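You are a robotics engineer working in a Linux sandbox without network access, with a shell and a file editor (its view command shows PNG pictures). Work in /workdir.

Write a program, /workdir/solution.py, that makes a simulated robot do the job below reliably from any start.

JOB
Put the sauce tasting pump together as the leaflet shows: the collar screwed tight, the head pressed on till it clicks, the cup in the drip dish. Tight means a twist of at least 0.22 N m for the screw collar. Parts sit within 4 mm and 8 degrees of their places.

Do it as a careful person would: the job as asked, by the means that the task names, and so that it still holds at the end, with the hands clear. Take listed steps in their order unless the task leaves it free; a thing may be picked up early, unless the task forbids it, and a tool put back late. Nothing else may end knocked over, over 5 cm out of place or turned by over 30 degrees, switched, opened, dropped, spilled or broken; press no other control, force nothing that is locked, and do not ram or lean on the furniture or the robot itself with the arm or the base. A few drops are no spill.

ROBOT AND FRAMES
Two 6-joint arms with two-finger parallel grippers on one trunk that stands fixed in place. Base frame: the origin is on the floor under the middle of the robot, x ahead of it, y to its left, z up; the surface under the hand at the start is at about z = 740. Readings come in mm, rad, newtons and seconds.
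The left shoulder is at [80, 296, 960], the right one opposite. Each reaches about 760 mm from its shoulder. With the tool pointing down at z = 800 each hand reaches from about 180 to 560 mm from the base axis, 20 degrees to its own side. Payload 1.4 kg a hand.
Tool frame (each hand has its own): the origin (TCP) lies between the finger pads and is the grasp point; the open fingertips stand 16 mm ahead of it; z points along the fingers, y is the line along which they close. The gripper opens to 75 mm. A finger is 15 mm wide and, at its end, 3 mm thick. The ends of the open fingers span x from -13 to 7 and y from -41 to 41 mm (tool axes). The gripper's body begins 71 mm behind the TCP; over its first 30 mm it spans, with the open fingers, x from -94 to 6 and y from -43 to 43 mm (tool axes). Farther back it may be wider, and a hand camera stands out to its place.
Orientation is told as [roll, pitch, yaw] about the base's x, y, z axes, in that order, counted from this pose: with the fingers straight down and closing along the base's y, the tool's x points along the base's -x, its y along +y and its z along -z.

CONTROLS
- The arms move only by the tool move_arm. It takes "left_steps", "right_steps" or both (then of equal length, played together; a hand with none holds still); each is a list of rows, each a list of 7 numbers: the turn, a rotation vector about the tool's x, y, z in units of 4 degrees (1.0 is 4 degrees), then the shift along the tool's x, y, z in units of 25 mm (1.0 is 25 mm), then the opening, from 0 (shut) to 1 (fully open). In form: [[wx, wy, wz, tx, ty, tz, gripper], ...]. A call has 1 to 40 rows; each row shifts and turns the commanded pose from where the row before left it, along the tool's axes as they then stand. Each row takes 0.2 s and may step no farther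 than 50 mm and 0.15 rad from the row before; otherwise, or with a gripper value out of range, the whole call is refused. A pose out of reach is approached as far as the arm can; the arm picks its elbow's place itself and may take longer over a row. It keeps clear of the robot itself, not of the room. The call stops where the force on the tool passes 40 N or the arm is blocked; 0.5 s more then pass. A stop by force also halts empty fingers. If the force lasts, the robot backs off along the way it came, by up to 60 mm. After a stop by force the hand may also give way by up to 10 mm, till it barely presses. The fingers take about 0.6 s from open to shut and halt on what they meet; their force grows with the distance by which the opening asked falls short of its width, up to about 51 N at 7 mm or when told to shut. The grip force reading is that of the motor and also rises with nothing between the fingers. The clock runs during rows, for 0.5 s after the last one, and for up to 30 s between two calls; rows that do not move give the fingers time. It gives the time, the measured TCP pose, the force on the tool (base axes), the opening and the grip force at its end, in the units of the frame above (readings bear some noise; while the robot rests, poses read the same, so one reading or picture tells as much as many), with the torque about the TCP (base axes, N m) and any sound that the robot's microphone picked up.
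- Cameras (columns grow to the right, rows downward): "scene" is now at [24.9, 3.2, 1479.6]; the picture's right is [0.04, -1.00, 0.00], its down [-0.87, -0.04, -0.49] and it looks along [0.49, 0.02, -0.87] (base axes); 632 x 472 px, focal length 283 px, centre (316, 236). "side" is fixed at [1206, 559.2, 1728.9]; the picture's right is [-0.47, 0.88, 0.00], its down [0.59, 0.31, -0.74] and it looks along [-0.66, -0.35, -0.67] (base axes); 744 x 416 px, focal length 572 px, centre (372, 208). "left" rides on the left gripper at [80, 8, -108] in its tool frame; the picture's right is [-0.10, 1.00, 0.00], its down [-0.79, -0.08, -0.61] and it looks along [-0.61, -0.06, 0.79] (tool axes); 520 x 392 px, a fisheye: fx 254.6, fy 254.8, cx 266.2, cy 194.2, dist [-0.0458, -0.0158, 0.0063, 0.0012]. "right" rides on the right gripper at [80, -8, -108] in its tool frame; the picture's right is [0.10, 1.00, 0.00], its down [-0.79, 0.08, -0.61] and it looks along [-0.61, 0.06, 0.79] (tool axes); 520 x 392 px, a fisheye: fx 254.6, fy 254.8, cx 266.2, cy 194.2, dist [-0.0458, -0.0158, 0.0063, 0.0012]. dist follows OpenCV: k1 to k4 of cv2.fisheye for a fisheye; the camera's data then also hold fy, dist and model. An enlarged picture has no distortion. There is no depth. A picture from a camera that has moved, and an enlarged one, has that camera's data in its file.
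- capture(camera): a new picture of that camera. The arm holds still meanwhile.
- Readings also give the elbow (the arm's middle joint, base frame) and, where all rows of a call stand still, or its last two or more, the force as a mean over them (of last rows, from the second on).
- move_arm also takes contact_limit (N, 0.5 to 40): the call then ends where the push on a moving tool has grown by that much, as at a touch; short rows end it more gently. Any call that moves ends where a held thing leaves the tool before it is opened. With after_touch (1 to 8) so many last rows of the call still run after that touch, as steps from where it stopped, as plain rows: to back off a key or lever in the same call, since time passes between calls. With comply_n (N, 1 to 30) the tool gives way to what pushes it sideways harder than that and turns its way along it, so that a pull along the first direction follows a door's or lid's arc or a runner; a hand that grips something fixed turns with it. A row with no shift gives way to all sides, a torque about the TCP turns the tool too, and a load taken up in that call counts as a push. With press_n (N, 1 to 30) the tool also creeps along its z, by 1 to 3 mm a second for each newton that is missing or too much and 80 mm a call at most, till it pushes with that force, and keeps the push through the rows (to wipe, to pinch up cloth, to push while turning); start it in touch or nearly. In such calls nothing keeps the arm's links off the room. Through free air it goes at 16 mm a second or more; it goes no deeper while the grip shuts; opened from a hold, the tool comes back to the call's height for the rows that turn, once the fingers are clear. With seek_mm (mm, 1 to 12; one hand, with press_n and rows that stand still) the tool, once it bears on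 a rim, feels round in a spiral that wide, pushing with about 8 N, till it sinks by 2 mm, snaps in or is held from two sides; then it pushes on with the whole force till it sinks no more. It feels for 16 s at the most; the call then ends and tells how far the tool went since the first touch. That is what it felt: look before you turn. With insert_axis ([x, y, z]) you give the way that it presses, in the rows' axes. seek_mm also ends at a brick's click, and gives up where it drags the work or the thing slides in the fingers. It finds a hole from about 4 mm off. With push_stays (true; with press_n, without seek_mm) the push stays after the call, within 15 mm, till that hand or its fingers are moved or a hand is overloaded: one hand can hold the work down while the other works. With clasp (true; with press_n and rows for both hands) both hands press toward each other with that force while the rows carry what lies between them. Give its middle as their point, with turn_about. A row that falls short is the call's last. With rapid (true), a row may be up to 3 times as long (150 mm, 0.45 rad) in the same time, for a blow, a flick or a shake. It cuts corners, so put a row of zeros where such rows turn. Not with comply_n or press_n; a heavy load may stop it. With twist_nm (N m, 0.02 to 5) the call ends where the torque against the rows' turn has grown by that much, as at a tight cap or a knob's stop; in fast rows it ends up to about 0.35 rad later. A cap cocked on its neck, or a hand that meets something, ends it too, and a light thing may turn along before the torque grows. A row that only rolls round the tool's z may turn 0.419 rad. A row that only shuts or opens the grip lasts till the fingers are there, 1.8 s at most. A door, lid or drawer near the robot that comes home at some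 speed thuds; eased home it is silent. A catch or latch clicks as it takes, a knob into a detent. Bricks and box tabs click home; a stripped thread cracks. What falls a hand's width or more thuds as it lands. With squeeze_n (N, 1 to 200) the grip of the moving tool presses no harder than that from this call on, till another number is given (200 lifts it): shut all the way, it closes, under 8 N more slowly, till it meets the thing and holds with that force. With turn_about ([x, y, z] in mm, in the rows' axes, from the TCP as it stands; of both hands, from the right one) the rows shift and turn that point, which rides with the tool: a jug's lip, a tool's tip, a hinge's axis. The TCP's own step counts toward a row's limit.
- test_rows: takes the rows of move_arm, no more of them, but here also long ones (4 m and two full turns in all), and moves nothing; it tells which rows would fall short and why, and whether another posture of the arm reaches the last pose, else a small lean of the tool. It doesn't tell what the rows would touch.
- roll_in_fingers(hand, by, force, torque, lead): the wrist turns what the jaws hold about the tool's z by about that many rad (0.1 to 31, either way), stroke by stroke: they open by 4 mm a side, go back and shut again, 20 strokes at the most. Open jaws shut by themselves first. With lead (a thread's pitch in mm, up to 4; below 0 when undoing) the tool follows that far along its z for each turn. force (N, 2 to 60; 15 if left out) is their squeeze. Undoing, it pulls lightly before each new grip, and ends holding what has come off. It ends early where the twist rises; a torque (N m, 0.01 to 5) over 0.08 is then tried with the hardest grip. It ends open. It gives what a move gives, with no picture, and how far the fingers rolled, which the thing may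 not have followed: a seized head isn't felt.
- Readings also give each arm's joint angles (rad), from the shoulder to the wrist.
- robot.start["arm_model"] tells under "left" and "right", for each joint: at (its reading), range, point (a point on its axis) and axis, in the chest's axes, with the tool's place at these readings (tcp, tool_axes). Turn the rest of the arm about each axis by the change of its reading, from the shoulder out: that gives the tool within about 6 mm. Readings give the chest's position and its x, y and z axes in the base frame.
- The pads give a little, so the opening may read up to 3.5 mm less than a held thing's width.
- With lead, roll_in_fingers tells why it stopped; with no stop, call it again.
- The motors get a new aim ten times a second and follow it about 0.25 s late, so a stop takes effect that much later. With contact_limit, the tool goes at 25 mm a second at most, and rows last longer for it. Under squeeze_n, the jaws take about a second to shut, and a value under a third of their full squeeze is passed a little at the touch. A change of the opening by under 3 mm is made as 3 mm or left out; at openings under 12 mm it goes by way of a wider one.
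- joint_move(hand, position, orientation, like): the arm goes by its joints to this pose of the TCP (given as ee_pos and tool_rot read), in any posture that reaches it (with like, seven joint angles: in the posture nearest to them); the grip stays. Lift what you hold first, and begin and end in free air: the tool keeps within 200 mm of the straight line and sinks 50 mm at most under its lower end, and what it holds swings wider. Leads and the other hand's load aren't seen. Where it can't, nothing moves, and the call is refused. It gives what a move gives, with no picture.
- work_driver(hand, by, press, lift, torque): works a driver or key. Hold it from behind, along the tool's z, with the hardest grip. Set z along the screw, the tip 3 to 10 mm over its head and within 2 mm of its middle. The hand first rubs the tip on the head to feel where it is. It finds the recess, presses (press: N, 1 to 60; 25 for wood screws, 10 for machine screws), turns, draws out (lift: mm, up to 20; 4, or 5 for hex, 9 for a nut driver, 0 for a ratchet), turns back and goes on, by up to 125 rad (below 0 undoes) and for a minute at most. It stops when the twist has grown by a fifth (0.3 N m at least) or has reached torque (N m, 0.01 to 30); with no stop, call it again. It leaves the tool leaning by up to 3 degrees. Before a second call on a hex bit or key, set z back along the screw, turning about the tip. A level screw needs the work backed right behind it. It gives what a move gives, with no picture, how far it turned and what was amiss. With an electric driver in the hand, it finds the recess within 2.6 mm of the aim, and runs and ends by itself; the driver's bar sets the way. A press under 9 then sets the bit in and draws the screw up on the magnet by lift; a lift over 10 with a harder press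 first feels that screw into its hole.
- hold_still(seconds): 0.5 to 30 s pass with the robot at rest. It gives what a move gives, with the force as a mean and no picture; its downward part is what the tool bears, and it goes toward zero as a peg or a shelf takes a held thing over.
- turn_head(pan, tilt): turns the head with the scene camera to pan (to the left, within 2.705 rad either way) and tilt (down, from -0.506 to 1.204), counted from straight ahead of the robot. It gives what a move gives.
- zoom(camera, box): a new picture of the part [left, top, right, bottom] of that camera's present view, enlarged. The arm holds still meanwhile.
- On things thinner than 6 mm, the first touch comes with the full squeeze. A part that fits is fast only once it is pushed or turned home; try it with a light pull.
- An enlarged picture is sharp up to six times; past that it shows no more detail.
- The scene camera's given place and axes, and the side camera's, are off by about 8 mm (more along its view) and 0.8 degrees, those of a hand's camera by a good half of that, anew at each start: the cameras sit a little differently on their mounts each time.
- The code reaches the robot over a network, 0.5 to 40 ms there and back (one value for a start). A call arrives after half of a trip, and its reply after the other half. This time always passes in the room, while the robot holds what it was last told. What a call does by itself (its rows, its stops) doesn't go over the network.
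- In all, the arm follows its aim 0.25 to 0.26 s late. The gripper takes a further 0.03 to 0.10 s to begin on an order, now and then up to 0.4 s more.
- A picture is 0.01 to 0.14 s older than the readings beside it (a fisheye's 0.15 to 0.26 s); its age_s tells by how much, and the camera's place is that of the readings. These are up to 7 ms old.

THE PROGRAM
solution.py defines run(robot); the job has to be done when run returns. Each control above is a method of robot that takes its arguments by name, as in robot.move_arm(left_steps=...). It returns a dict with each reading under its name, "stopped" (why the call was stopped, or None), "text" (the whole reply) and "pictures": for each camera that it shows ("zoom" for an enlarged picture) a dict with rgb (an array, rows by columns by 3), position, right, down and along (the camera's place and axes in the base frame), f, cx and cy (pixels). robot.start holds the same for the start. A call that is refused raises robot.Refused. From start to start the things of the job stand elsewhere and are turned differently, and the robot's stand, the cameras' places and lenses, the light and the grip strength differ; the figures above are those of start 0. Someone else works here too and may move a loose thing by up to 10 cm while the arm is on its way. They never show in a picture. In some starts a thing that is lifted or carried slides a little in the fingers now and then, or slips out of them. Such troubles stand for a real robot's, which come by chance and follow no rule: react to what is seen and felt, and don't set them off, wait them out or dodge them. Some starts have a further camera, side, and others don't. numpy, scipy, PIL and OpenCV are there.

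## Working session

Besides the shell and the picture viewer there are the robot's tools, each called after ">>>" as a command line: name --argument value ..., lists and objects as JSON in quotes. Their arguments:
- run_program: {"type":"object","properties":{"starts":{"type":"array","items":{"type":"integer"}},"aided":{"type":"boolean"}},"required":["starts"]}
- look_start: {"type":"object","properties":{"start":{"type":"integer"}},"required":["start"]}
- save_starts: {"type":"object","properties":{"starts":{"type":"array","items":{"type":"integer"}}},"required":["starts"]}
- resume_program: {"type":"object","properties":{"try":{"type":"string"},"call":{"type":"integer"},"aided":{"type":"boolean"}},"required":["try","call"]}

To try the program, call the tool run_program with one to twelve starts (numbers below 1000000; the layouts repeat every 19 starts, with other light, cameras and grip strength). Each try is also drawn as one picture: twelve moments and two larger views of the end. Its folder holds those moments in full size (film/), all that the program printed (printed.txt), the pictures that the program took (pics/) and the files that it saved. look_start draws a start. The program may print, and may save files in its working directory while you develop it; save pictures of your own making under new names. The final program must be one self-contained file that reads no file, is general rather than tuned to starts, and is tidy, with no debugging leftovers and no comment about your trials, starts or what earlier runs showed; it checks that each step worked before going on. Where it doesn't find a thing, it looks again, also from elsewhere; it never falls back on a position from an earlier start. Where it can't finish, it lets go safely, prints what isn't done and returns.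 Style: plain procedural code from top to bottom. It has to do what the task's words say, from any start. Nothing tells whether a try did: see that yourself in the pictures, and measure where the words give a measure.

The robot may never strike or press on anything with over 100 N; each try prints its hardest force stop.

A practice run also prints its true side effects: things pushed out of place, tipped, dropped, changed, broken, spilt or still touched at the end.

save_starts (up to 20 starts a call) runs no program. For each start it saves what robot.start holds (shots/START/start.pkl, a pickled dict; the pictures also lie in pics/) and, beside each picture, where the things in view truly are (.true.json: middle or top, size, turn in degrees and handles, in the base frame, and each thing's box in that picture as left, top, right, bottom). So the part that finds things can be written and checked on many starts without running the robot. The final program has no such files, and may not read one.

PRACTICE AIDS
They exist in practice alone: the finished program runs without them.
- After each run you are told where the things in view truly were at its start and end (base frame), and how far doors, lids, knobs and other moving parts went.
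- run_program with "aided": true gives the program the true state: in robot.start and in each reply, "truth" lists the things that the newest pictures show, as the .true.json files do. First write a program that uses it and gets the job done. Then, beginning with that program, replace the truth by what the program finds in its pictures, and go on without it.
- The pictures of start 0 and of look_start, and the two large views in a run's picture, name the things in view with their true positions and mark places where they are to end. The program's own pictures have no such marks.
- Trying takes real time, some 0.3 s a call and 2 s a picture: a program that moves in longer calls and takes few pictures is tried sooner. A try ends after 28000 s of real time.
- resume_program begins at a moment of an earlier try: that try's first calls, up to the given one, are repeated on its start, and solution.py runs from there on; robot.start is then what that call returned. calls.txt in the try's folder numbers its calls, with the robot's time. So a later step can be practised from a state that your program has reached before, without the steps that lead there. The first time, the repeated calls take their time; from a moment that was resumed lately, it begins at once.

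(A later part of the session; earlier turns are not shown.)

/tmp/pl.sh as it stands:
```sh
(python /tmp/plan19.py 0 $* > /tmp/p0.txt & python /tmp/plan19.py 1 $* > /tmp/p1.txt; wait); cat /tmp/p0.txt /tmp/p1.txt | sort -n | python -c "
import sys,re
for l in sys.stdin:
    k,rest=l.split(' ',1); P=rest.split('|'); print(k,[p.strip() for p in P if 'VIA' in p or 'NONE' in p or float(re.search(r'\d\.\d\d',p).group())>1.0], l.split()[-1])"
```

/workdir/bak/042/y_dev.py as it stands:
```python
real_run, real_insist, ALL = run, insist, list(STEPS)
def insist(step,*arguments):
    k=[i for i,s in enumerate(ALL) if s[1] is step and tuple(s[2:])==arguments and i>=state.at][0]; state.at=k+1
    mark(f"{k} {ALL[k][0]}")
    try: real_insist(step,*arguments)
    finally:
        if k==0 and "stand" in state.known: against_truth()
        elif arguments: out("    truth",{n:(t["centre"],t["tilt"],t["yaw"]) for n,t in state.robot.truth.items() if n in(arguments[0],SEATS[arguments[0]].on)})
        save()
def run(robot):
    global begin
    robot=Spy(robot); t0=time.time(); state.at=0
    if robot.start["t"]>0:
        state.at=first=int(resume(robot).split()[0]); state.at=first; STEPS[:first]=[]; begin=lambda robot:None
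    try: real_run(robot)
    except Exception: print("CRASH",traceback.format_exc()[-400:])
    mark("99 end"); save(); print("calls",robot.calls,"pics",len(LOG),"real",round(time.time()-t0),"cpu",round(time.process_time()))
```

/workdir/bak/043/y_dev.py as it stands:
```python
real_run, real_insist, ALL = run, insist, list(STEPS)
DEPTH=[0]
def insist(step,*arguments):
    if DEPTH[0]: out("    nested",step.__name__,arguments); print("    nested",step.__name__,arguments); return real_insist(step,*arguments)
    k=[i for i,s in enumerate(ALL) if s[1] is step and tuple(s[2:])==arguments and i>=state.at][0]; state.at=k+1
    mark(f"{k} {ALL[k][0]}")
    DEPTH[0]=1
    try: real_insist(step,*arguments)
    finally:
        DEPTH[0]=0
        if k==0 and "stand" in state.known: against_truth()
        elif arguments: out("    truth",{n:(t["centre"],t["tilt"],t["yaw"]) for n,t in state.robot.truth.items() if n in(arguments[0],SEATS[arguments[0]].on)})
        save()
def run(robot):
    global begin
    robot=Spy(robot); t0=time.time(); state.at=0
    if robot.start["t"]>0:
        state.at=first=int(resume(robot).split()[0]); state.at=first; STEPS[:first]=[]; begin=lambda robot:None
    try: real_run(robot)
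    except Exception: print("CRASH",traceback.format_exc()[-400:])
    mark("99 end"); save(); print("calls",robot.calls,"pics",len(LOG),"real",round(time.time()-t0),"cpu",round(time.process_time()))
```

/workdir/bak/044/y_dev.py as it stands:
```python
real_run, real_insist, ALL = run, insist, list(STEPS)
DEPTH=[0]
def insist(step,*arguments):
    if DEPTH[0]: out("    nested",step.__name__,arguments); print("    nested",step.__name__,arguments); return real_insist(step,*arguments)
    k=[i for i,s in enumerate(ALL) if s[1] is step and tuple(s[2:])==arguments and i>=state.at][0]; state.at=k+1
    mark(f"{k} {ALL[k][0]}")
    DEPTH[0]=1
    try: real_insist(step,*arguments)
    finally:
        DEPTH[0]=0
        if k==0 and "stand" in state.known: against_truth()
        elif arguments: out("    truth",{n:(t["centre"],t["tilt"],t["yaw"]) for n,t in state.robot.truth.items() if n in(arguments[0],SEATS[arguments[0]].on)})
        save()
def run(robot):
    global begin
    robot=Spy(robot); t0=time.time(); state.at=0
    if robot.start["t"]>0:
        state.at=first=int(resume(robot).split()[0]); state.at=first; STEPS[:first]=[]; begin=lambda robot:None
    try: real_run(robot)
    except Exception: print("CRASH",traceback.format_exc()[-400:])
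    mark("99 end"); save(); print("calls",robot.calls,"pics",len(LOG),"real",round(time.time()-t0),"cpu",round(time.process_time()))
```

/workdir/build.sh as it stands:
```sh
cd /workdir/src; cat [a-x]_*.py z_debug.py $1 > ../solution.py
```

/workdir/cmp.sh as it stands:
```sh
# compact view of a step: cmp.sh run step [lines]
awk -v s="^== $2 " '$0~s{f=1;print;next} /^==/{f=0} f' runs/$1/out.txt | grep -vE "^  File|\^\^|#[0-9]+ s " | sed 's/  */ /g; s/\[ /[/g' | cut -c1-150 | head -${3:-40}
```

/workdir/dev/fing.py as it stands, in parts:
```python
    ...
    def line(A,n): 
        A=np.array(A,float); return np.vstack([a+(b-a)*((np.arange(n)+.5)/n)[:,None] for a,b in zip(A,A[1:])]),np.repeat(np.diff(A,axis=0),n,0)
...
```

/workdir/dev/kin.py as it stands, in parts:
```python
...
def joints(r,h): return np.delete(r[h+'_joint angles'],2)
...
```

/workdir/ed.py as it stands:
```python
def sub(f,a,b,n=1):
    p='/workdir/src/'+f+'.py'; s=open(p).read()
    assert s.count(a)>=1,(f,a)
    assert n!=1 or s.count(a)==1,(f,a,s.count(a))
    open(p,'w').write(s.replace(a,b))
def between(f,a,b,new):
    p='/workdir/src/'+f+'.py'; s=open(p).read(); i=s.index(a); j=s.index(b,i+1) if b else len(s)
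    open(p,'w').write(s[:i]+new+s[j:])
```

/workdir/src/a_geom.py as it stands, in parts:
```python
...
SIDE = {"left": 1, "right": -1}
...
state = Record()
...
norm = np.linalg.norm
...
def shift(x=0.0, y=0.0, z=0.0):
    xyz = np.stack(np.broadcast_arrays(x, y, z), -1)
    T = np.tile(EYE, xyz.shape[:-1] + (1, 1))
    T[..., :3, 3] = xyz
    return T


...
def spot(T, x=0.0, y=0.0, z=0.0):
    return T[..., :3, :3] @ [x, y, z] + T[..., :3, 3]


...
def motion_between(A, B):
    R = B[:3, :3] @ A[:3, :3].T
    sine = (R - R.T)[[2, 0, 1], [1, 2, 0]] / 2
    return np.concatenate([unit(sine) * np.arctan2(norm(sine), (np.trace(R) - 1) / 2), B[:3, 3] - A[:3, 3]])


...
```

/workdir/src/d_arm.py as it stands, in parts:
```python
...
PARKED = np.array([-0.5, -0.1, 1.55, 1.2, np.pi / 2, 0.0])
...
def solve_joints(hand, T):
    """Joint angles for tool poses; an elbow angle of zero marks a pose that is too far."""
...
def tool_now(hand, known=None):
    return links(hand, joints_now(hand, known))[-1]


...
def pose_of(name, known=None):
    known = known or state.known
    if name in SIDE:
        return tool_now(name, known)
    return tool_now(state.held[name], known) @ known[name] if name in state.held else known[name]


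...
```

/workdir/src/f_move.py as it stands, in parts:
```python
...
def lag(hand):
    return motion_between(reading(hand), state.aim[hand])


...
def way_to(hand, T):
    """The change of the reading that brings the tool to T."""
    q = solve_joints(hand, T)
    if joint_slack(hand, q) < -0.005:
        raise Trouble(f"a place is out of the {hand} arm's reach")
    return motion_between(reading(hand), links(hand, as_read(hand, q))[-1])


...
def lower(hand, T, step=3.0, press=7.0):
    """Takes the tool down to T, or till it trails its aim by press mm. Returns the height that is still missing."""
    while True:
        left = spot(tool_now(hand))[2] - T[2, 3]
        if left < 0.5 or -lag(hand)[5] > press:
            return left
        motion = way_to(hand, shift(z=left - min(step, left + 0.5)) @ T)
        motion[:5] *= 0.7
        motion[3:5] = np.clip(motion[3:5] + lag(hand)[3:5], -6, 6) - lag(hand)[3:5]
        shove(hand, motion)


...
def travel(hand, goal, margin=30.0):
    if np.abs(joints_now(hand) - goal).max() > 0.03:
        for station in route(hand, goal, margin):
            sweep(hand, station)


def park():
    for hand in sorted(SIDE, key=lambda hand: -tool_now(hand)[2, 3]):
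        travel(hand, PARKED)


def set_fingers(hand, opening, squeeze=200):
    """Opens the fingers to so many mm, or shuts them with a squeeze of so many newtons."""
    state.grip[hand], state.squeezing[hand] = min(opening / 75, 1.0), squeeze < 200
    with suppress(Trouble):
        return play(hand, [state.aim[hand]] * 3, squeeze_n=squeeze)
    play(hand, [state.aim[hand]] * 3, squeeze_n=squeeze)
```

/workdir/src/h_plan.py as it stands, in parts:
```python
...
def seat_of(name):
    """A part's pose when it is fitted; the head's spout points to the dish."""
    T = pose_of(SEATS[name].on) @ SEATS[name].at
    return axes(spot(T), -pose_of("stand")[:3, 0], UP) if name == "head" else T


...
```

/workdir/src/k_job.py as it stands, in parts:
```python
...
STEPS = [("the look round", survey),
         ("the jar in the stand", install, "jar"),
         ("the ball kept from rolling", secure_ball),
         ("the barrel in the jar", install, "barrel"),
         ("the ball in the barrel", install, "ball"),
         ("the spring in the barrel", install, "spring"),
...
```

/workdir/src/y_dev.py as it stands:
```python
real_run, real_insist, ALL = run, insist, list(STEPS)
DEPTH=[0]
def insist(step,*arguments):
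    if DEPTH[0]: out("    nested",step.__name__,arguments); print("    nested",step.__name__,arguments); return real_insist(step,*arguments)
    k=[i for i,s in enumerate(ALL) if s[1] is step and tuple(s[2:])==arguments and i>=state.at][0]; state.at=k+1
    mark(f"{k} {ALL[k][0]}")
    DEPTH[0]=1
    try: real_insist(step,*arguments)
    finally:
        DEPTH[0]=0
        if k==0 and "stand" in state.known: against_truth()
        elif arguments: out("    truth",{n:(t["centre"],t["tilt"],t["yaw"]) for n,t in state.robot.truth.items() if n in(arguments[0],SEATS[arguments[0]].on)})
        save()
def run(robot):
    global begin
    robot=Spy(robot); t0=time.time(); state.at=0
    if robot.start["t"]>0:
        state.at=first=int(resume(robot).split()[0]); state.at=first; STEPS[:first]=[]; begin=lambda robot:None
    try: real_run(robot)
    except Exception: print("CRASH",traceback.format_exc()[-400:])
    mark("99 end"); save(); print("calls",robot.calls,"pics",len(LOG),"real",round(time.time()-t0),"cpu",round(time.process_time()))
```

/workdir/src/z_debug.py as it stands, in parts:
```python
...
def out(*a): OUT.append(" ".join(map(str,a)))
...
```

```bash
cd /workdir; sh /tmp/pl.sh; cat > src/y_trace.py <<'E'
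real_shove=shove
def shove(hand,motion,pace=12.0):
    a=tool_now(hand); q=state.joints[hand].copy(); real_shove(hand,motion,pace)
    if "dish" in state.held: out("        shove",np.round(motion[3:],1),"moved",np.round(motion_between(a,tool_now(hand))[3:],1),"lag",np.round(lag(hand)[3:],1),"dq",np.round(1000*(state.joints[hand]-q)),"jlag",np.round(1000*(solve_joints(hand,state.aim[hand])-state.joints[hand])), "seat",np.round(spot(pose_of("dish"))-spot(seat_of("dish")),1))
STEPS[13:]=[]
E
sh build.sh "y_trace.py y_dev.py"
```

```text
0 ['coll r51 1.01 45/45'] 27
1 ['head VIA l38 0.45 50/50'] 33
2 [] 22
3 ['dish r2 1.06 0/0'] 20
4 ['barr l27 2.13 32/-49'] 27
5 ['barr l27 1.20 12/86', 'dish r2 1.02 -8/-8'] 19
6 ['barr VIA r26 0.44 0/10'] 25
7 ['barr VIA l26 0.42 22/22'] 24
8 ['barr VIA r26 0.15 -2/-7'] 25
9 [] 22
10 [] 23
11 ['barr VIA l26 0.39 38/40', 'head VIA l38 0.64 53/53'] 38
12 ['barr r27 1.27 54/-21'] 21
13 ['barr r27 1.16 37/-44'] 21
14 ['barr l27 1.18 31/-49'] 20
15 [] 21
16 [] 14
17 ['barr VIA l26 0.26 -7/-8'] 24
18 ['dish VIA r52 0.17 34/34'] 43
```

>>> resume_program --try "050_start180" --call 1245

```text
start 180: the program ran to its end; ended at 1408 s after 115 calls; force stops 0; side effects: none; picture: runs/051_start180/film.png
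truly, at the start (base frame, mm): square pump jar middle [577.0, -102.0, 792.0], turned 33.0 degrees; pump barrel middle [507.0, 315.0, 756.0], turned -29.0 degrees; valve ball middle [349.0, 190.0, 746.0], turned -65.0 degrees; pump spring middle [379.0, 315.0, 766.0], turned 107.0 degrees; pump piston middle [434.0, 499.0, 773.0], turned 74.0 degrees; drip dish middle [376.0, -71.0, 748.0], turned -110.0 degrees; tasting cup middle [466.0, -104.0, 758.0], turned 2.0 degrees; screw collar middle [301.0, 106.0, 754.0], turned -106.0 degrees; pump head middle [473.0, 228.0, 762.0], turned 96.0 degrees; drying board middle [407.0, 325.0, 767.0], turned -81.0 degrees; pump stand middle [458.0, 100.0, 760.0], turned -90.0 degrees; pump leaflet middle [660.0, 367.0, 873.0], turned -90.0 degrees
truly, at the end (base frame, mm): square pump jar middle [491.0, 101.0, 802.0], turned 0.0 degrees; pump barrel middle [490.0, 101.0, 813.0], turned 84.0 degrees; valve ball middle [490.0, 101.0, 815.0], turned 36.0 degrees; pump spring middle [491.0, 100.0, 832.0], turned 148.0 degrees; pump piston middle [491.0, 101.0, 883.0], turned -23.0 degrees; drip dish middle [418.0, 100.0, 758.0], turned -90.0 degrees; tasting cup middle [466.0, -104.0, 758.0], turned 2.0 degrees; screw collar middle [491.0, 101.0, 858.0], turned -42.0 degrees; pump head middle [462.0, 100.0, 920.0], turned -90.0 degrees; drying board middle [406.0, 324.0, 767.0], turned -81.0 degrees; pump leaflet middle [660.0, 367.0, 873.0], turned -90.0 degrees
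calls 1360 pics 19 real 82 cpu 20
```

```bash
cd /workdir; grep -E "shove|off|plan" runs/051_start180/out.txt | sed 's/  */ /g; s/\[ /[/g' | cut -c1-190 | tail -50
```

```text
 plan left True 0.68 60 49.61
 grasp off [0.12 -0.19 0.08 -0.17 0.21 -1.13]
 shove [0. 0.7 76.9] moved [-0.9 2.6 74.3] lag [1.1 -2.8 6.7] dq [-2. -210. -36. 256. -1. -1.] jlag [2. -10. -11. 12. 1. 1.] seat [-43.9 -170.2 66.3]
 shove [0.1 -1.8 -21.1] moved [1.6 -2.5 -19.2] lag [-1.5 -0. -0.6] dq [20. 90. 55. -211. 43. -15.] jlag [7. 2. 5. -7. 9. -6.] seat [1.8 -1. 23.3]
 shove [-1.6 0.8 -2.1] moved [-1.2 0.7 -1.9] lag [-1.9 0.1 -0.9] dq [4. 5. -0. 3. 7. 1.] jlag [5. 1. 7. -7. 4. -6.] seat [0.5 -0.1 21.4]
 shove [-0.4 0.1 -0.3] moved [0.1 0.1 0.1] lag [-2.5 0.1 -1.3] dq [-0. -0. -0. 0. -0. -0.] jlag [5. 1. 8. -7. 0. -7.] seat [0.6 0. 21.5]
 shove [-0.5 0. -0.4] moved [-0.9 -0.9 -0.9] lag [-2.1 1.1 -0.9] dq [-1. -0. 1. 2. -11. -2.] jlag [5. 0. 10. -9. 7. -5.] seat [-0.4 -1.1 20.4]
 shove [0.4 0.9 0.5] moved [-0.3 1.4 -0.8] lag [-1.5 0.6 0.3] dq [3. 4. 1. -1. 13. -3.] jlag [2. -4. 10. -10. 1. -0.] seat [-0.7 0.6 19.8]
 shove [0.7 -0.5 1.2] moved [-0.7 -1.1 -0.2] lag [-0.1 1.3 1.7] dq [1. -1. 2. -2. -4. 6.] jlag [-3. -8. 9. -8. -2. -1.] seat [-1.4 -0.6 19.6]
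 shove [1.4 0.6 1.4] moved [0.4 0.7 0. ] lag [0.8 1.2 3.1] dq [-2. -0. -1. 1. -1. -2.] jlag [-5. -12. 8. -7. -3. -1.] seat [-1. 0.1 19.5]
 shove [1. -0.1 1.4] moved [1. -0.2 1.5] lag [0.8 1.3 2.9] dq [-1. -4. -4. 7. 1. 6.] jlag [-6. -12. 11. -14. -6. -6.] seat [0. -0.1 21.1]
 off [0.2 -0.79 -1.1 1.22 -1.8 -1.23]
 shove [1. -1.5 -10.5] moved [3.4 -0.8 -6.8] lag [-1.8 0.6 -0.9] dq [-8. 37. 12. -81. -16. -25.] jlag [4. 2. 10. -16. 5. -5.] seat [2.5 0.4 15.8]
 shove [-2.4 -0.6 -3.6] moved [-2.3 -0.3 -5.3] lag [-1.9 0.1 0.6] dq [10. 20. -2. -8. 15. -4.] jlag [4. -5. 11. -10. 2. -0.] seat [0.1 0.4 10.5]
 shove [-0.1 -0.4 1.5] moved [-0.1 -0.4 -0.1] lag [-2. 0.2 2.2] dq [-2. -2. -0. 3. -7. 5.] jlag [6. -10. 12. -7. 6. -1.] seat [-0.1 -0.1 10.3]
 shove [0. 0.1 1.6] moved [-0.7 0.4 2. ] lag [-1.2 -0.1 1.9] dq [2. -8. 5. 0. 4. -2.] jlag [5. -8. 7. -4. 6. 2.] seat [-0.7 0.3 12.4]
 shove [0.7 -0.3 -0.4] moved [-0.1 -0.2 -0.1] lag [-0.4 -0.2 1.6] dq [0. -0. -2. 4. -1. 1.] jlag [4. -5. 5. -6. 7. 2.] seat [-0.8 0.1 12.2]
 shove [0.8 -0.1 -0.3] moved [0.5 -0.7 0.4] lag [-0.1 0.4 0.9] dq [1. 1. -0. -5. 5. 10.] jlag [1. -3. 3. -3. 3. -6.] seat [-0.2 -0.6 12.7]
 shove [0.3 0.6 -0.7] moved [0.2 0.5 -0.2] lag [-0. 0.5 0.5] dq [-1. 0. -5. 11. 1. -3.] jlag [-0. -1. 5. -10. -1. -12.] seat [-0.1 -0.1 12.4]
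 shove [0.1 0.2 -0.5] moved [0.9 -0.3 -0.1] lag [-0.8 1. 0.1] dq [-4. 1. 2. -10. -11. -12.] jlag [2. -1. 6. -8. 5. -7.] seat [0.8 -0.6 12.4]
 shove [-0.8 0.5 -0.4] moved [-2.2 1.4 -1.2] lag [0.6 -0. 0.8] dq [5. -0. -1. 15. 12. 7.] jlag [-1. -0. 8. -20. -1. -8.] seat [-1.5 1.2 11.1]
 shove [1.4 -1. 0.7] moved [1.5 -1. 1.6] lag [0.5 -0. 0.1] dq [-3. -1. 5. -19. -6. -3.] jlag [-1. 2. 4. -13. -1. -5.] seat [0.1 -0.1 12.9]
 off [-0.23 0.05 -0.17 -0.79 -0.89 -0.7 ]
 shove [-0.8 -0.8 -2.7] moved [-0.1 -1.1 -1.2] lag [-0.1 0.5 -1.2] dq [2. 7. 0. -10. -0. 2.] jlag [-2. 5. 7. -18. -5. -6.] seat [0.8 -0.3 11.5]
 shove [-0.7 0.4 -1.5] moved [-0.8 -0. -1.6] lag [-0.1 0.9 -1.1] dq [-1. 4. 5. -10. -7. -0.] jlag [-2. 4. 5. -13. -2. -6.] seat [-0. -0.5 9.9]
 off [-0.5 -0.6 -0.24 -0.08 0.3 -0.26]
 shove [-0.3 0.5 -1.5] moved [-0.5 0.4 -1.7] lag [-0. 1. -0.8] dq [-1. 8. 10. -28. -1. -1.] jlag [-3. 4. 10. -24. -6. -12.] seat [-0.3 -0. 8.7]
 shove [0.1 0.1 -3. ] moved [0.3 1. -3.8] lag [-0.4 0.1 -0.1] dq [-4. 19. 9. -40. -5. -16.] jlag [-1. -0. 4. -6. -2. 1.] seat [0.2 0.8 5. ]
 shove [-0.1 -0.6 -3. ] moved [-0.3 -0.6 -2.6] lag [-0.2 0.1 -0.6] dq [1. 10. -3. -2. 2. 12.] jlag [-0. 3. 4. -10. -2. -3.] seat [-0.2 0.2 2.4]
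 shove [0.1 -0.1 -3. ] moved [0.3 0.2 -0.7] lag [-0.4 -0.2 -2.8] dq [0. 5. 1. -8. 2. -1.] jlag [0. 12. 1. -14. -3. -3.] seat [0.1 0.4 1.7]
 shove [-0.1 -0.3 -3. ] moved [1.2 0.1 -0.3] lag [-1.7 -0.6 -5.5] dq [-0. 5. -2. -7. 5. -2.] jlag [1. 19. 1. -15. -8. -1.] seat [1.4 0.6 1.5]
 shove [-0.9 -0.3 -3. ] moved [-0.1 -0.4 -0. ] lag [-2.5 -0.6 -8.5] dq [5. 4. 0. -6. 11. 1.] jlag [-3. 25. -1. -12. -23. -2.] seat [1.5 0.3 1.6]
 fit: off [-0.57 -3.49 0.63 2.12 0.04 1.42]
 shove [2.6 0.5 8.6] moved [0.1 1.1 0.6] lag [-0.2 -1.2 -0.6] dq [-4. -5. -1. 10. -2. 1.] jlag [4. 5. 1. -10. 2. -1.] seat [2.2 1.3 1.9]
```

```bash
cd /workdir; python - <<'E'
from ed import *
sub('f_move','''    """Takes the tool down to T, or till it trails its aim by press mm. Returns the height that is still missing."""
''','''    """Takes the tool down to T, or till it trails its aim by press mm. Returns the height that is still missing.

    The steps are the shorter the farther the tool has strayed from its line.
    """
''')
sub('f_move','''        motion = way_to(hand, shift(z=left - min(step, left + 0.5)) @ T)
''','''        astray = norm((spot(tool_now(hand)) - spot(T))[:2])
        motion = way_to(hand, shift(z=left - min(step / np.clip(astray, 1, 3), left + 0.5)) @ T)
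''')
sub('k_job','''    with suppress(Trouble):
        park()
''','''    for hand in [*SIDE] * 2:
        with suppress(Trouble):
            travel(hand, PARKED)
''')
E
mkdir -p bak/045 && cp src/*.py bak/045/; sh build.sh y_dev.py
```

```text
(no output)
```

>>> run_program --starts '[4,23,33,30,38,42,49,52,31,37]'

```text
start 4: the program ran to its end; ended at 1550 s after 1485 calls; force stops 0; side effects: none; picture: runs/052_start4/film.png
truly, at the start (base frame, mm): square pump jar middle [392.0, -282.0, 792.0], turned -96.0 degrees; pump barrel middle [456.0, 363.0, 753.0], turned -52.0 degrees; valve ball middle [312.0, 212.0, 754.0], turned -180.0 degrees; pump spring middle [299.0, -50.0, 758.0], turned -125.0 degrees; pump piston middle [351.0, 282.0, 773.0], turned -75.0 degrees; drip dish middle [533.0, -527.0, 748.0], turned -105.0 degrees; tasting cup middle [392.0, -476.0, 758.0], turned 7.0 degrees; screw collar middle [304.0, -111.0, 754.0], turned -90.0 degrees; pump head middle [343.0, 96.0, 764.0], turned 63.0 degrees; drying board middle [385.0, 123.0, 767.0], turned -91.0 degrees; pump stand middle [458.0, -100.0, 760.0], turned -90.0 degrees; pump leaflet middle [662.0, 113.0, 873.0], turned -91.0 degrees
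truly, at the end (base frame, mm): square pump jar middle [490.0, -100.0, 802.0], turned -91.0 degrees; pump barrel middle [490.0, -100.0, 813.0], turned 166.0 degrees; valve ball middle [490.0, -100.0, 815.0], turned -169.0 degrees; pump spring middle [491.0, -101.0, 832.0], turned -139.0 degrees; pump piston middle [490.0, -101.0, 883.0], turned -134.0 degrees; drip dish middle [419.0, -100.0, 758.0], turned -90.0 degrees; tasting cup middle [420.0, -100.0, 772.0], turned -95.0 degrees; screw collar middle [490.0, -100.0, 858.0], turned -145.0 degrees; pump head middle [461.0, -101.0, 920.0], turned -89.0 degrees
calls 1485 pics 244 real 1181 cpu 152

start 23: the program ran to its end; ended at 2057 s after 2017 calls; force stops 0; side effects: none; picture: runs/052_start23/film.png
truly, at the start (base frame, mm): square pump jar middle [392.0, -282.0, 792.0], turned -96.0 degrees; pump barrel middle [456.0, 363.0, 753.0], turned -52.0 degrees; valve ball middle [312.0, 212.0, 754.0], turned -180.0 degrees; pump spring middle [299.0, -50.0, 758.0], turned -125.0 degrees; pump piston middle [351.0, 282.0, 773.0], turned -75.0 degrees; drip dish middle [533.0, -527.0, 748.0], turned -105.0 degrees; tasting cup middle [392.0, -476.0, 758.0], turned 7.0 degrees; screw collar middle [304.0, -111.0, 754.0], turned -90.0 degrees; pump head middle [343.0, 96.0, 764.0], turned 63.0 degrees; drying board middle [385.0, 123.0, 767.0], turned -91.0 degrees; pump stand middle [458.0, -100.0, 760.0], turned -90.0 degrees; pump leaflet middle [662.0, 113.0, 873.0], turned -91.0 degrees
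truly, at the end (base frame, mm): square pump jar middle [490.0, -100.0, 802.0], turned 180.0 degrees; pump barrel middle [490.0, -99.0, 813.0], turned 167.0 degrees; valve ball middle [490.0, -99.0, 815.0], turned -156.0 degrees; pump spring middle [491.0, -99.0, 832.0], turned 146.0 degrees; pump piston middle [488.0, -100.0, 884.0], turned -78.0 degrees; drip dish middle [419.0, -100.0, 758.0], turned -90.0 degrees; tasting cup middle [421.0, -100.0, 772.0], turned -115.0 degrees; screw collar middle [490.0, -100.0, 858.0], turned -170.0 degrees; pump head middle [458.0, -100.0, 919.0], turned -90.0 degrees
    945 TROUBLE the barrel does not stay straight
    1041 TROUBLE the collar is not where it was
calls 2017 pics 329 real 1461 cpu 197

start 33: the program ran to its end; ended at 1891 s after 1774 calls; force stops 0; side effects: none; picture: runs/052_start33/film.png
truly, at the start (base frame, mm): square pump jar middle [606.0, -179.0, 792.0], turned 78.0 degrees; pump barrel middle [470.0, 285.0, 761.0], turned -106.0 degrees; valve ball middle [301.0, -103.0, 746.0], turned -23.0 degrees; pump spring middle [319.0, -59.0, 758.0], turned 180.0 degrees; pump piston middle [323.0, 253.0, 773.0], turned 141.0 degrees; drip dish middle [493.0, -233.0, 748.0], turned 15.0 degrees; tasting cup middle [550.0, -329.0, 758.0], turned 124.0 degrees; screw collar middle [321.0, -400.0, 754.0], turned 105.0 degrees; pump head middle [380.0, 207.0, 764.0], turned 156.0 degrees; drying board middle [425.0, 244.0, 767.0], turned -92.0 degrees; pump stand middle [458.0, -50.0, 760.0], turned -90.0 degrees; pump leaflet middle [654.0, 210.0, 873.0], turned -92.0 degrees
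truly, at the end (base frame, mm): square pump jar middle [490.0, -49.0, 802.0], turned 90.0 degrees; pump barrel middle [489.0, -49.0, 813.0], turned 68.0 degrees; valve ball middle [489.0, -49.0, 815.0], turned -125.0 degrees; pump spring middle [490.0, -49.0, 832.0], turned 53.0 degrees; pump piston middle [490.0, -49.0, 883.0], turned 114.0 degrees; drip dish middle [419.0, -50.0, 758.0], turned 90.0 degrees; tasting cup middle [419.0, -51.0, 772.0], turned 22.0 degrees; screw collar middle [490.0, -49.0, 858.0], turned -21.0 degrees; pump head middle [461.0, -49.0, 920.0], turned -90.0 degrees; drying board middle [425.0, 244.0, 767.0], turned -92.0 degrees; pump leaflet middle [654.0, 210.0, 873.0], turned -92.0 degrees
    233 TROUBLE the right arm was stopped: it cannot get there
    244 TROUBLE the right arm was stopped: it cannot get there
calls 1774 pics 284 real 1429 cpu 205

start 30: the program ran to its end; ended at 1722 s after 1714 calls; force stops 0; side effects: none; picture: runs/052_start30/film.png
truly, at the start (base frame, mm): square pump jar middle [579.0, -314.0, 792.0], turned 1.0 degrees; pump barrel middle [398.0, 317.0, 761.0], turned 52.0 degrees; pump spring middle [285.0, 79.0, 758.0], turned -24.0 degrees; pump piston middle [441.0, 171.0, 781.0], turned 131.0 degrees; drip dish middle [339.0, -183.0, 748.0], turned -151.0 degrees; tasting cup middle [336.0, -89.0, 758.0], turned -100.0 degrees; screw collar middle [597.0, -147.0, 754.0], turned -13.0 degrees; pump head middle [380.0, 456.0, 756.0], turned 106.0 degrees; pump stand middle [458.0, 0.0, 760.0], turned -90.0 degrees; drying board middle [415.0, 224.0, 767.0], turned -91.0 degrees; pump leaflet middle [664.0, 240.0, 873.0], turned -90.0 degrees
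truly, at the end (base frame, mm): square pump jar middle [491.0, 1.0, 802.0], turned -90.0 degrees; pump barrel middle [490.0, 1.0, 813.0], turned 72.0 degrees; pump spring middle [490.0, 2.0, 832.0], turned -106.0 degrees; pump piston middle [491.0, 1.0, 883.0], turned 117.0 degrees; drip dish middle [419.0, -1.0, 758.0], turned -90.0 degrees; tasting cup middle [419.0, 1.0, 772.0], turned 3.0 degrees; screw collar middle [491.0, 1.0, 858.0], turned 5.0 degrees; pump head middle [462.0, 1.0, 920.0], turned -90.0 degrees; drying board middle [415.0, 224.0, 767.0], turned -91.0 degrees
    89 TROUBLE the jar is not where it was
calls 1714 pics 281 real 1323 cpu 181

start 38: the program ran to its end; ended at 1725 s after 1730 calls; force stops 0; side effects: none; picture: runs/052_start38/film.png
truly, at the start (base frame, mm): square pump jar middle [346.0, -279.0, 792.0], turned 164.0 degrees; pump barrel middle [432.0, 206.0, 761.0], turned 148.0 degrees; valve ball middle [296.0, 395.0, 746.0], turned 151.0 degrees; pump spring middle [536.0, 251.0, 758.0], turned 106.0 degrees; pump piston middle [346.0, 345.0, 781.0], turned -146.0 degrees; drip dish middle [320.0, 47.0, 748.0], turned 77.0 degrees; tasting cup middle [528.0, -211.0, 758.0], turned -43.0 degrees; screw collar middle [654.0, -68.0, 754.0], turned -55.0 degrees; pump head middle [322.0, 196.0, 762.0], turned -109.0 degrees; drying board middle [420.0, 295.0, 767.0], turned -90.0 degrees; pump stand middle [458.0, 50.0, 760.0], turned -90.0 degrees; pump leaflet middle [668.0, 262.0, 873.0], turned -91.0 degrees
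truly, at the end (base frame, mm): square pump jar middle [489.0, 49.0, 802.0], turned 90.0 degrees; pump barrel middle [490.0, 49.0, 813.0], turned 29.0 degrees; valve ball middle [490.0, 49.0, 815.0], turned -39.0 degrees; pump spring middle [489.0, 49.0, 832.0], turned 44.0 degrees; pump piston middle [489.0, 49.0, 883.0], turned 64.0 degrees; drip dish middle [418.0, 51.0, 758.0], turned 90.0 degrees; tasting cup middle [418.0, 52.0, 772.0], turned 6.0 degrees; screw collar middle [489.0, 49.0, 858.0], turned -37.0 degrees; pump head middle [461.0, 50.0, 920.0], turned -91.0 degrees; drying board middle [420.0, 295.0, 767.0], turned -90.0 degrees; pump leaflet middle [668.0, 262.0, 873.0], turned -91.0 degrees
calls 1730 pics 277 real 1273 cpu 148

start 42: the program ran to its end; ended at 1695 s after 1613 calls; force stops 0; side effects: none; picture: runs/052_start42/film.png
truly, at the start (base frame, mm): square pump jar middle [392.0, -282.0, 792.0], turned -96.0 degrees; pump barrel middle [456.0, 363.0, 753.0], turned -52.0 degrees; valve ball middle [312.0, 212.0, 754.0], turned -180.0 degrees; pump spring middle [299.0, -50.0, 758.0], turned -125.0 degrees; pump piston middle [351.0, 282.0, 773.0], turned -75.0 degrees; drip dish middle [533.0, -527.0, 748.0], turned -105.0 degrees; tasting cup middle [392.0, -476.0, 758.0], turned 7.0 degrees; screw collar middle [304.0, -111.0, 754.0], turned -90.0 degrees; pump head middle [343.0, 96.0, 764.0], turned 63.0 degrees; drying board middle [385.0, 123.0, 767.0], turned -91.0 degrees; pump stand middle [458.0, -100.0, 760.0], turned -90.0 degrees; pump leaflet middle [662.0, 113.0, 873.0], turned -91.0 degrees
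truly, at the end (base frame, mm): square pump jar middle [491.0, -99.0, 802.0], turned -90.0 degrees; pump barrel middle [491.0, -100.0, 813.0], turned 168.0 degrees; valve ball middle [491.0, -100.0, 815.0], turned -72.0 degrees; pump spring middle [490.0, -101.0, 832.0], turned 178.0 degrees; pump piston middle [489.0, -100.0, 884.0], turned -71.0 degrees; drip dish middle [419.0, -100.0, 758.0], turned -90.0 degrees; tasting cup middle [419.0, -99.0, 772.0], turned 67.0 degrees; screw collar middle [491.0, -99.0, 858.0], turned 170.0 degrees; pump head middle [459.0, -99.0, 918.0], turned -90.0 degrees
calls 1613 pics 271 real 1299 cpu 192

start 49: the program ran to its end; ended at 2631 s after 2476 calls; force stops 0; side effects: none; picture: runs/052_start49/film.png
truly, at the start (base frame, mm): square pump jar middle [579.0, -314.0, 792.0], turned 1.0 degrees; pump barrel middle [398.0, 317.0, 761.0], turned 52.0 degrees; pump spring middle [285.0, 79.0, 758.0], turned -24.0 degrees; pump piston middle [441.0, 171.0, 781.0], turned 131.0 degrees; drip dish middle [339.0, -183.0, 748.0], turned -151.0 degrees; tasting cup middle [336.0, -89.0, 758.0], turned -100.0 degrees; screw collar middle [597.0, -147.0, 754.0], turned -13.0 degrees; pump head middle [380.0, 456.0, 756.0], turned 106.0 degrees; drying board middle [415.0, 224.0, 767.0], turned -91.0 degrees; pump stand middle [458.0, 0.0, 760.0], turned -90.0 degrees; pump leaflet middle [664.0, 240.0, 873.0], turned -90.0 degrees
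truly, at the end (base frame, mm): square pump jar middle [491.0, -1.0, 802.0], turned 0.0 degrees; pump barrel middle [486.0, 0.0, 813.0], turned 71.0 degrees; pump spring middle [487.0, 0.0, 832.0], turned 33.0 degrees; pump piston middle [486.0, 0.0, 883.0], turned 100.0 degrees; drip dish middle [339.0, -183.0, 748.0], turned -151.0 degrees; tasting cup middle [336.0, -89.0, 758.0], turned -100.0 degrees; screw collar middle [395.0, -364.0, 754.0], turned -156.0 degrees; pump head middle [380.0, 456.0, 756.0], turned 106.0 degrees; drying board middle [415.0, 224.0, 767.0], turned -91.0 degrees
    762 TROUBLE the right hand met something
    784 TROUBLE the barrel is no longer in its place
    800 TROUBLE the barrel is no longer in its place
    816 TROUBLE the barrel is no longer in its place
Not done: the barrel in the middle of the jar (the barrel is no longer in its place)
    835 TROUBLE the collar is not where it was
    936 TROUBLE the right hand met something
    1090 TROUBLE the right hand met something
    1159 TROUBLE the right hand met something
    1242 TROUBLE the right hand met something
    1391 TROUBLE the collar does not pass over the piston's stem
    1484 TROUBLE the right hand met something
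    1559 TROUBLE the right hand met something
    1682 TROUBLE the collar cannot be lined up with the jar
    1760 TROUBLE the right hand met something
    1806 TROUBLE the collar cannot be lined up with the jar
    1948 TROUBLE the left hand met something
    2040 TROUBLE the left hand met something
    2102 TROUBLE the collar does not pass over the piston's stem
    2217 TROUBLE the left hand met something
    2270 TROUBLE the collar does not pass over the piston's stem
    2334 TROUBLE the left hand met something
    2419 TROUBLE a place is out of the right arm's reach
    2430 TROUBLE a place is out of the right arm's reach
    2441 TROUBLE a place is out of the right arm's reach
Not done: the collar on the jar (a place is out of the right arm's reach)
Not begun: the collar screwed tight; the head clicked on; the head upright; the dish in its frame; the cup in the dish; the spout over the cup; the cup in the middle of the dish
calls 2476 pics 380 real 1896 cpu 341

start 52: the program ran to its end; ended at 1835 s after 1741 calls; force stops 0; side effects: none; picture: runs/052_start52/film.png
truly, at the start (base frame, mm): square pump jar middle [606.0, -179.0, 792.0], turned 78.0 degrees; pump barrel middle [470.0, 285.0, 761.0], turned -106.0 degrees; valve ball middle [301.0, -103.0, 746.0], turned -23.0 degrees; pump spring middle [319.0, -59.0, 758.0], turned 180.0 degrees; pump piston middle [323.0, 253.0, 773.0], turned 141.0 degrees; drip dish middle [493.0, -233.0, 748.0], turned 15.0 degrees; tasting cup middle [550.0, -329.0, 758.0], turned 124.0 degrees; screw collar middle [321.0, -400.0, 754.0], turned 105.0 degrees; pump head middle [380.0, 207.0, 764.0], turned 156.0 degrees; drying board middle [425.0, 244.0, 767.0], turned -92.0 degrees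; pump stand middle [458.0, -50.0, 760.0], turned -90.0 degrees; pump leaflet middle [654.0, 210.0, 873.0], turned -92.0 degrees
truly, at the end (base frame, mm): square pump jar middle [489.0, -49.0, 802.0], turned 90.0 degrees; pump barrel middle [489.0, -49.0, 813.0], turned 69.0 degrees; valve ball middle [489.0, -49.0, 815.0], turned 97.0 degrees; pump spring middle [491.0, -49.0, 832.0], turned 123.0 degrees; pump piston middle [489.0, -49.0, 883.0], turned 112.0 degrees; drip dish middle [418.0, -51.0, 758.0], turned 90.0 degrees; tasting cup middle [419.0, -49.0, 772.0], turned 153.0 degrees; screw collar middle [489.0, -49.0, 858.0], turned 7.0 degrees; pump head middle [460.0, -49.0, 920.0], turned -90.0 degrees; drying board middle [425.0, 244.0, 767.0], turned -92.0 degrees; pump leaflet middle [654.0, 210.0, 873.0], turned -92.0 degrees
    207 TROUBLE the right arm was stopped: it cannot get there
    218 TROUBLE the right arm was stopped: it cannot get there
    918 TROUBLE the collar does not pass over the piston's stem
calls 1741 pics 290 real 1404 cpu 205

start 31: the program ran to its end; ended at 1663 s after 1553 calls; force stops 0; side effects: none; picture: runs/052_start31/film.png
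truly, at the start (base frame, mm): square pump jar middle [402.0, -422.0, 792.0], turned 1.0 degrees; pump barrel middle [428.0, 273.0, 757.0], turned -56.0 degrees; valve ball middle [427.0, 17.0, 746.0], turned -164.0 degrees; pump spring middle [315.0, 33.0, 766.0], turned 20.0 degrees; pump piston middle [468.0, 319.0, 773.0], turned 58.0 degrees; drip dish middle [398.0, -305.0, 748.0], turned -18.0 degrees; tasting cup middle [612.0, -270.0, 758.0], turned -81.0 degrees; screw collar middle [252.0, -104.0, 754.0], turned -66.0 degrees; pump head middle [290.0, 326.0, 756.0], turned -36.0 degrees; drying board middle [370.0, 145.0, 767.0], turned -90.0 degrees; pump leaflet middle [609.0, 111.0, 873.0], turned -88.0 degrees; pump stand middle [408.0, -100.0, 760.0], turned -90.0 degrees
truly, at the end (base frame, mm): square pump jar middle [441.0, -99.0, 802.0], turned 180.0 degrees; pump barrel middle [441.0, -100.0, 813.0], turned 126.0 degrees; pump spring middle [441.0, -100.0, 832.0], turned -63.0 degrees; pump piston middle [440.0, -99.0, 884.0], turned -58.0 degrees; drip dish middle [368.0, -100.0, 758.0], turned 90.0 degrees; tasting cup middle [368.0, -102.0, 772.0], turned 160.0 degrees; screw collar middle [441.0, -99.0, 858.0], turned -134.0 degrees; pump head middle [410.0, -99.0, 919.0], turned -90.0 degrees; drying board middle [370.0, 145.0, 767.0], turned -90.0 degrees
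solution.py:1188: RuntimeWarning: divide by zero encountered in divide
  u, v = (((point[i] + moves[:, i]) * view.f / (point[2] + moves[:, 2]) + view.middle[i] + 0.5)
solution.py:1189: RuntimeWarning: invalid value encountered in cast
  .astype(int).clip(0, view.size[i] - 1) for i in (0, 1))
    231 TROUBLE the barrel is not where it was
calls 1553 pics 276 real 1249 cpu 160

start 37: the program ran to its end; ended at 1674 s after 1570 calls; force stops 0; side effects: none; picture: runs/052_start37/film.png
truly, at the start (base frame, mm): square pump jar middle [407.0, -136.0, 792.0], turned 163.0 degrees; pump barrel middle [342.0, 504.0, 753.0], turned 46.0 degrees; valve ball middle [474.0, 386.0, 746.0], turned 180.0 degrees; pump spring middle [326.0, 186.0, 758.0], turned -97.0 degrees; pump piston middle [406.0, 271.0, 781.0], turned -44.0 degrees; drip dish middle [597.0, -138.0, 748.0], turned -172.0 degrees; tasting cup middle [282.0, -71.0, 758.0], turned -96.0 degrees; screw collar middle [469.0, -249.0, 754.0], turned -18.0 degrees; pump head middle [249.0, 81.0, 756.0], turned 40.0 degrees; drying board middle [384.0, 342.0, 767.0], turned -87.0 degrees; pump stand middle [408.0, 50.0, 760.0], turned -90.0 degrees; pump leaflet middle [599.0, 189.0, 873.0], turned -90.0 degrees
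truly, at the end (base frame, mm): square pump jar middle [439.0, 49.0, 802.0], turned 90.0 degrees; pump barrel middle [439.0, 49.0, 813.0], turned 22.0 degrees; valve ball middle [439.0, 49.0, 815.0], turned 71.0 degrees; pump spring middle [439.0, 48.0, 832.0], turned -176.0 degrees; pump piston middle [439.0, 49.0, 883.0], turned -33.0 degrees; drip dish middle [369.0, 50.0, 758.0], turned -90.0 degrees; tasting cup middle [369.0, 51.0, 772.0], turned -84.0 degrees; screw collar middle [439.0, 49.0, 858.0], turned -76.0 degrees; pump head middle [411.0, 48.0, 920.0], turned -89.0 degrees; drying board middle [384.0, 342.0, 767.0], turned -87.0 degrees
    304 TROUBLE no hand can get at the ball
calls 1570 pics 273 real 1305 cpu 184
```

```bash
cd /workdir; sh cmp.sh 052_start49 7 70; sh cmp.sh 052_start23 7 120 | grep -E "mispl|TROU|take|width|grasp"
```

```text
== 7 the barrel in the middle of the jar at call 713 t 710
 #138 l jar q0.52 sh0.66 s1 d[-0.2 0.1 -0.1][-0.8 -0.6 -0.4]
 #138 l barrel q0.82 sh0.62 s0 d[0.1 0. -0.2][-1.2 0.1 0.2]
 #139 r jar q0.56 sh0.66 s1 d[0.4 -0.2 0.2][0.8 1.5 1.2]
 #139 r barrel q0.86 sh0.62 s0 d[0.1 -0. 0. ][0.1 -0.7 -0.1]
 misplaced barrel [0. 0. 0. -4.28 1.5 0. ]
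 #140 r stand q0.00 sh0.00 s0 d[0. 0. 0.][0. 0. 0.]
 #141 r barrel q0.81 sh0.59 s0 d[0.2 -0. 0. ][-0.4 0.1 0.6]
 #142 r barrel q0.70 sh0.24 s0 d[0. -0. 0.][-0.3 1.2 0.1]
 #143 r barrel q0.70 sh0.21 s1 d[-0.1 -0. 0.1][-0.7 1.4 0.2]
 take: missing -0.45 lag [-0.48 0.79 -0.83]
 #144 r barrel q0.56 sh0.18 s0 d[0.1 0. -0. ][0.5 -0.4 -0.3]
 width 24.8 force 30.4
 grasp off [-0.02 0.14 -0.11 -0.05 0.36 1.08]
 #145 r barrel q0.00 sh0.00 s3 d[0.3 -4.9 -0.1][7.2 0.4 -4.6]
 slide 0.55 0.0 [0.22 36.51 -0.21 -10.56 -0.62 -42.26]
 #145 r barrel q0.38 sh0.24 s3 d[0.1 -5.8 0.7][1.3 0.6 9.2]
 TROUBLE the right hand met something
 #146 l jar q0.46 sh0.66 s1 d[-0.2 -0.2 -0. ][0.5 -0.4 0.2]
 #146 l barrel q0.21 sh0.54 s3 d[-0.3 4.2 0.2][-2.9 -0.8 -1. ]
 #146 l barrel q0.22 sh0.66 s6 d[-4.6 -9.4 3.2][-10.4 7.3 -8.4]
 #147 r jar q0.44 sh0.69 s2 d[0.3 -0.3 -0.3][2.3 -1.1 1. ]
 #147 r barrel q0.18 sh0.70 s6 d[-3.5 -1.8 3.2][-1.1 6.2 2.6]
 #147 r barrel q0.23 sh0.89 s18 d[-7.1 -0.8 5.3][6.4 -1.2 29.9]
 #148 l jar q0.45 sh0.70 s2 d[-0.3 0.4 -0. ][0.5 0.9 -0.9]
 #148 l barrel q0.21 sh0.80 s11 d[-1.1 -5.6 0.4][-0.9 7.9 -5.8]
 #148 l barrel q0.20 sh0.80 s4 d[-4.7 -7.6 3.5][-0.5 2.7 -4.1]
 #149 r jar q0.33 sh0.71 s1 d[-0.1 0.4 -0.3][0.4 -1.7 -1.2]
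 #149 r barrel q0.27 sh0.76 s3 d[-0.9 -4.1 0.9][0.8 -3.8 -1.5]
 #149 r barrel q0.27 sh0.73 s3 d[1.3 -6.3 -0.8][2.9 -5. 0.9]
 TROUBLE the barrel is no longer in its place
 #150 l jar q0.48 sh0.69 s0 d[-0.1 -0. 0. ][-0.1 -0.7 -0. ]
 #150 l barrel q0.18 sh0.67 s1 d[1.4 0.7 -1.4][-2. 1.2 -1.8]
 #150 l barrel q0.17 sh0.68 s5 d[-1.6 -4.3 1.1][-9.6 3.6 -14.3]
 #151 r jar q0.47 sh0.66 s1 d[0.2 -0.2 -0.1][-0.5 0.6 -0.5]
 #151 r barrel q0.17 sh0.66 s3 d[-1.2 -2.7 1.2][-1.2 6.2 2.5]
 #151 r barrel q0.24 sh0.61 s3 d[-3.6 2.3 3.6][4.1 7.7 10.5]
 #152 l jar q0.47 sh0.70 s2 d[-0.2 0.4 -0.1][0.4 1.1 -0.8]
 #152 l barrel q0.18 sh0.78 s5 d[-1.6 -2.9 1.3][-3.2 8.6 -2.3]
 #152 l barrel q0.22 sh0.97 s7 d[-9. -2.7 7.8][-7.3 6.8 12.9]
 #153 r jar q0.36 sh0.75 s0 d[0.1 0.2 -0.1][-0.2 0.8 0. ]
 #153 r barrel q0.23 sh0.79 s3 d[-1.3 -4.1 1.4][0.4 -3.1 -0.5]
 #153 r barrel q0.26 sh0.50 s7 d[-4.8 -10. 3.7][1.6 1.5 -8. ]
 TROUBLE the barrel is no longer in its place
 #154 l jar q0.48 sh0.69 s0 d[-0.1 0. -0.2][-0.4 -1. -0.3]
 #154 l barrel q0.21 sh0.73 s18 d[1. -1.2 -1.4][-16.8 13.8 -5.5]
 #154 l barrel q0.26 sh0.51 s6 d[1.2 -1.8 -1.2][-8.1 4.7 -16.9]
 #155 r jar q0.49 sh0.69 s3 d[0.5 -0.6 -0. ][0.2 2.4 1.4]
 #155 r barrel q0.27 sh0.75 s10 d[1.5 -1.3 -2.1][-17.2 1.5 -2.7]
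 #155 r barrel q0.23 sh0.63 s5 d[3.1 -4.6 -2.8][-10.2 -3.5 -12.5]
 #156 l jar q0.47 sh0.70 s1 d[-0.3 0.4 0. ][0.2 0.4 -0.5]
 #156 l barrel q0.19 sh0.79 s3 d[-1.1 -3.5 1.1][-0.6 5.6 -0.7]
 #156 l barrel q0.23 sh0.94 s8 d[-7. -12. 5.4][-2. 9.7 8.8]
 #157 r jar q0.39 sh0.73 s1 d[0.3 0.5 -0.2][0.1 0.4 -0.2]
 #157 r barrel q0.21 sh0.77 s1 d[-0.9 -0.6 1. ][-2.5 -3.3 -1. ]
 #157 r barrel q0.27 sh0.74 s4 d[-1.3 -7.7 1.5][3.3 -4.1 -3. ]
 TROUBLE the barrel is no longer in its place
 truth {}
 FAILED Traceback (most recent call last):
 return step(*arguments)
 raise Trouble(f"the {name} is no longer in its place")
<run_path>.Trouble: the barrel is no longer in its place

During handling of the above exception, another exception occurred:

Traceback (most recent call last):
<run_path>.GivenUp: the barrel is no longer in its place
 misplaced barrel [0. 0. 0. -4.67 -0.69 0. ]
 take: missing -0.68 lag [-0.54 0.66 -1.85]
 width 25.4 force 26.9
 grasp off [0.02 0.14 0.37 -1.82 0.03 0.17]
 misplaced barrel [0. 0. 0. -3.39 -1.16 0. ]
 take: missing -0.37 lag [-0.6 -1.09 2.13]
 width 25.4 force 27.9
 grasp off [-0.06 0.02 0.05 -0.18 0.51 0.45]
 misplaced barrel [0. 0. 0. -2.91 -0.81 0. ]
 take: missing -1.86 lag [-0.45 1.37 -1.44]
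 width 25.4 force 27.1
 grasp off [0.36 0.07 -0.16 -0.12 0.09 0.47]
 misplaced barrel [0. 0. 0. -2.18 -0.55 0. ]
 take: missing -0.92 lag [-0.49 -1.31 -0.22]
 width 25.8 force 26.5
 grasp off [-0.11 -0.18 0.11 -0.5 0.12 -1.66]
 TROUBLE the barrel does not stay straight
 misplaced barrel [0. 0. 0. -0.75 -1.01 0. ]
 take: missing -0.02 lag [-1.74 1.22 2.18]
 width 25.8 force 25.9
 grasp off [0.22 -0.16 0.13 -1.34 -0.08 -1.9 ]
 misplaced barrel [0. 0. 0. -0.07 -0.22 0. ]
```

```bash
cd /workdir; grep -h "!!" runs/052_start33/out.txt runs/052_start52/out.txt | cut -c1-250; sh cmp.sh 052_start37 4 12;  sh cmp.sh 052_start37 2 12; for r in 052_start23 052_start42 052_start31 050_start183 052_start4; do echo $r; for k in 11 14; do sh cmp.sh $r $k 200 | grep -E "mispl|TROU"; done; done
```

```text
   !! 233 move_arm None ['right hand out of reach, approached as far as the arm can: row 22 (row 22: the arm would meet the other arm; short by 8.0 mm and 0.052 rad)']
   !! 244 move_arm None ['right hand out of reach, approached as far as the arm can: row 16 (row 16: the arm would meet the other arm; short by 7.0 mm and 0.035 rad)']
   !! 248 move_arm None ['left hand out of reach, approached as far as the arm can: row 1 (row 1: the arm would meet the other arm; short by 5.0 mm and 0.0 rad)']
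   !! 1363 move_arm None ['heard: snap']
   !! 207 move_arm None ['right hand out of reach, approached as far as the arm can: row 15 (row 15: the arm would meet the other arm; short by 7.0 mm and 0.035 rad)']
   !! 218 move_arm None ['right hand out of reach, approached as far as the arm can: row 16 (row 16: the arm would meet the other arm; short by 18.0 mm and 0.07 rad)']
   !! 222 move_arm None ['left hand out of reach, approached as far as the arm can: row 1 (row 1: the arm would meet the other arm; short by 5.0 mm and 0.0 rad)']
   !! 1348 move_arm None ['heard: snap']
== 4 the ball in the barrel at call 300 t 320
 TROUBLE no hand can get at the ball
 located ball 0.53 scene [480.63 379.4 746. ] [0. 0. 1.]
 plan left True 1.15 12 21.38
 #88 l board q0.54 sh0.59 s3 d[0.5 0.2 -0.7][0.3 1.4 0.6]
 #89 l ball q0.66 sh1.00 s1 d[0. -0. 0.1][3.2 -0.7 -0.4]
 #90 l ball q0.58 sh0.95 s0 d[-0. 0.1 -1.3][1. 0.2 -0.3]
 #91 l ball q0.64 sh0.92 s1 d[0. 0.6 -1.4][-0.5 0.8 0.9]
 take: missing 0.35 lag [-0.9 -0.07 0.61]
 #92 l ball q0.56 sh0.91 s0 d[0.1 -0.1 0.6][0.2 0.1 0.2]
 width 10.8 force 8.4
 grasp off [-0. 0.2 -0.38 1.19 -1.62 -0.37]
== 2 the ball kept from rolling at call 163 t 195
052_start23
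 misplaced head [0.07 4.55 -0.31 2.95 0.33 0. ]
 misplaced head [-0.91 6.24 0.3 2.93 0.29 0. ]
 misplaced head [-1.51 6.1 -0.09 3.04 0.51 0. ]
 misplaced head [-1.25 5.86 -0.58 3.11 0.62 0. ]
 misplaced head [-1.48 5.82 -0.66 3.2 0.65 0. ]
 misplaced head [-0.71 3.42 -0.58 1.94 -0.14 0. ]
052_start42
 misplaced head [0.31 4.14 0.38 2.02 -0.15 0. ]
 misplaced head [-0.18 5.26 0.34 2.17 0.14 0. ]
 misplaced head [-0.14 4.57 0.13 1.99 -0.19 0. ]
 misplaced head [-0.12 4.97 0.32 1.52 0.69 0. ]
 misplaced head [-0.11 4.61 0.2 1.7 -0.1 0. ]
052_start31
 misplaced head [-0.16 4.3 -0.49 2.14 -0.41 0. ]
 misplaced head [-1.09 4.07 -0.32 2.08 -0.2 0. ]
 misplaced head [-1.19 4.27 -0.13 1.98 -0.02 0. ]
 misplaced head [-0.46 2.75 -0.47 1.4 -0.56 0. ]
050_start183
 misplaced head [0.39 5.22 -1.22 2.23 -0.18 0. ]
 misplaced head [0.22 2.34 0.54 0.85 -1.03 0. ]
052_start4
 misplaced head [0.57 0.48 -0.52 0.81 0.47 0. ]
 misplaced head [0.46 0.42 -0.9 0.76 0.37 0. ]
```

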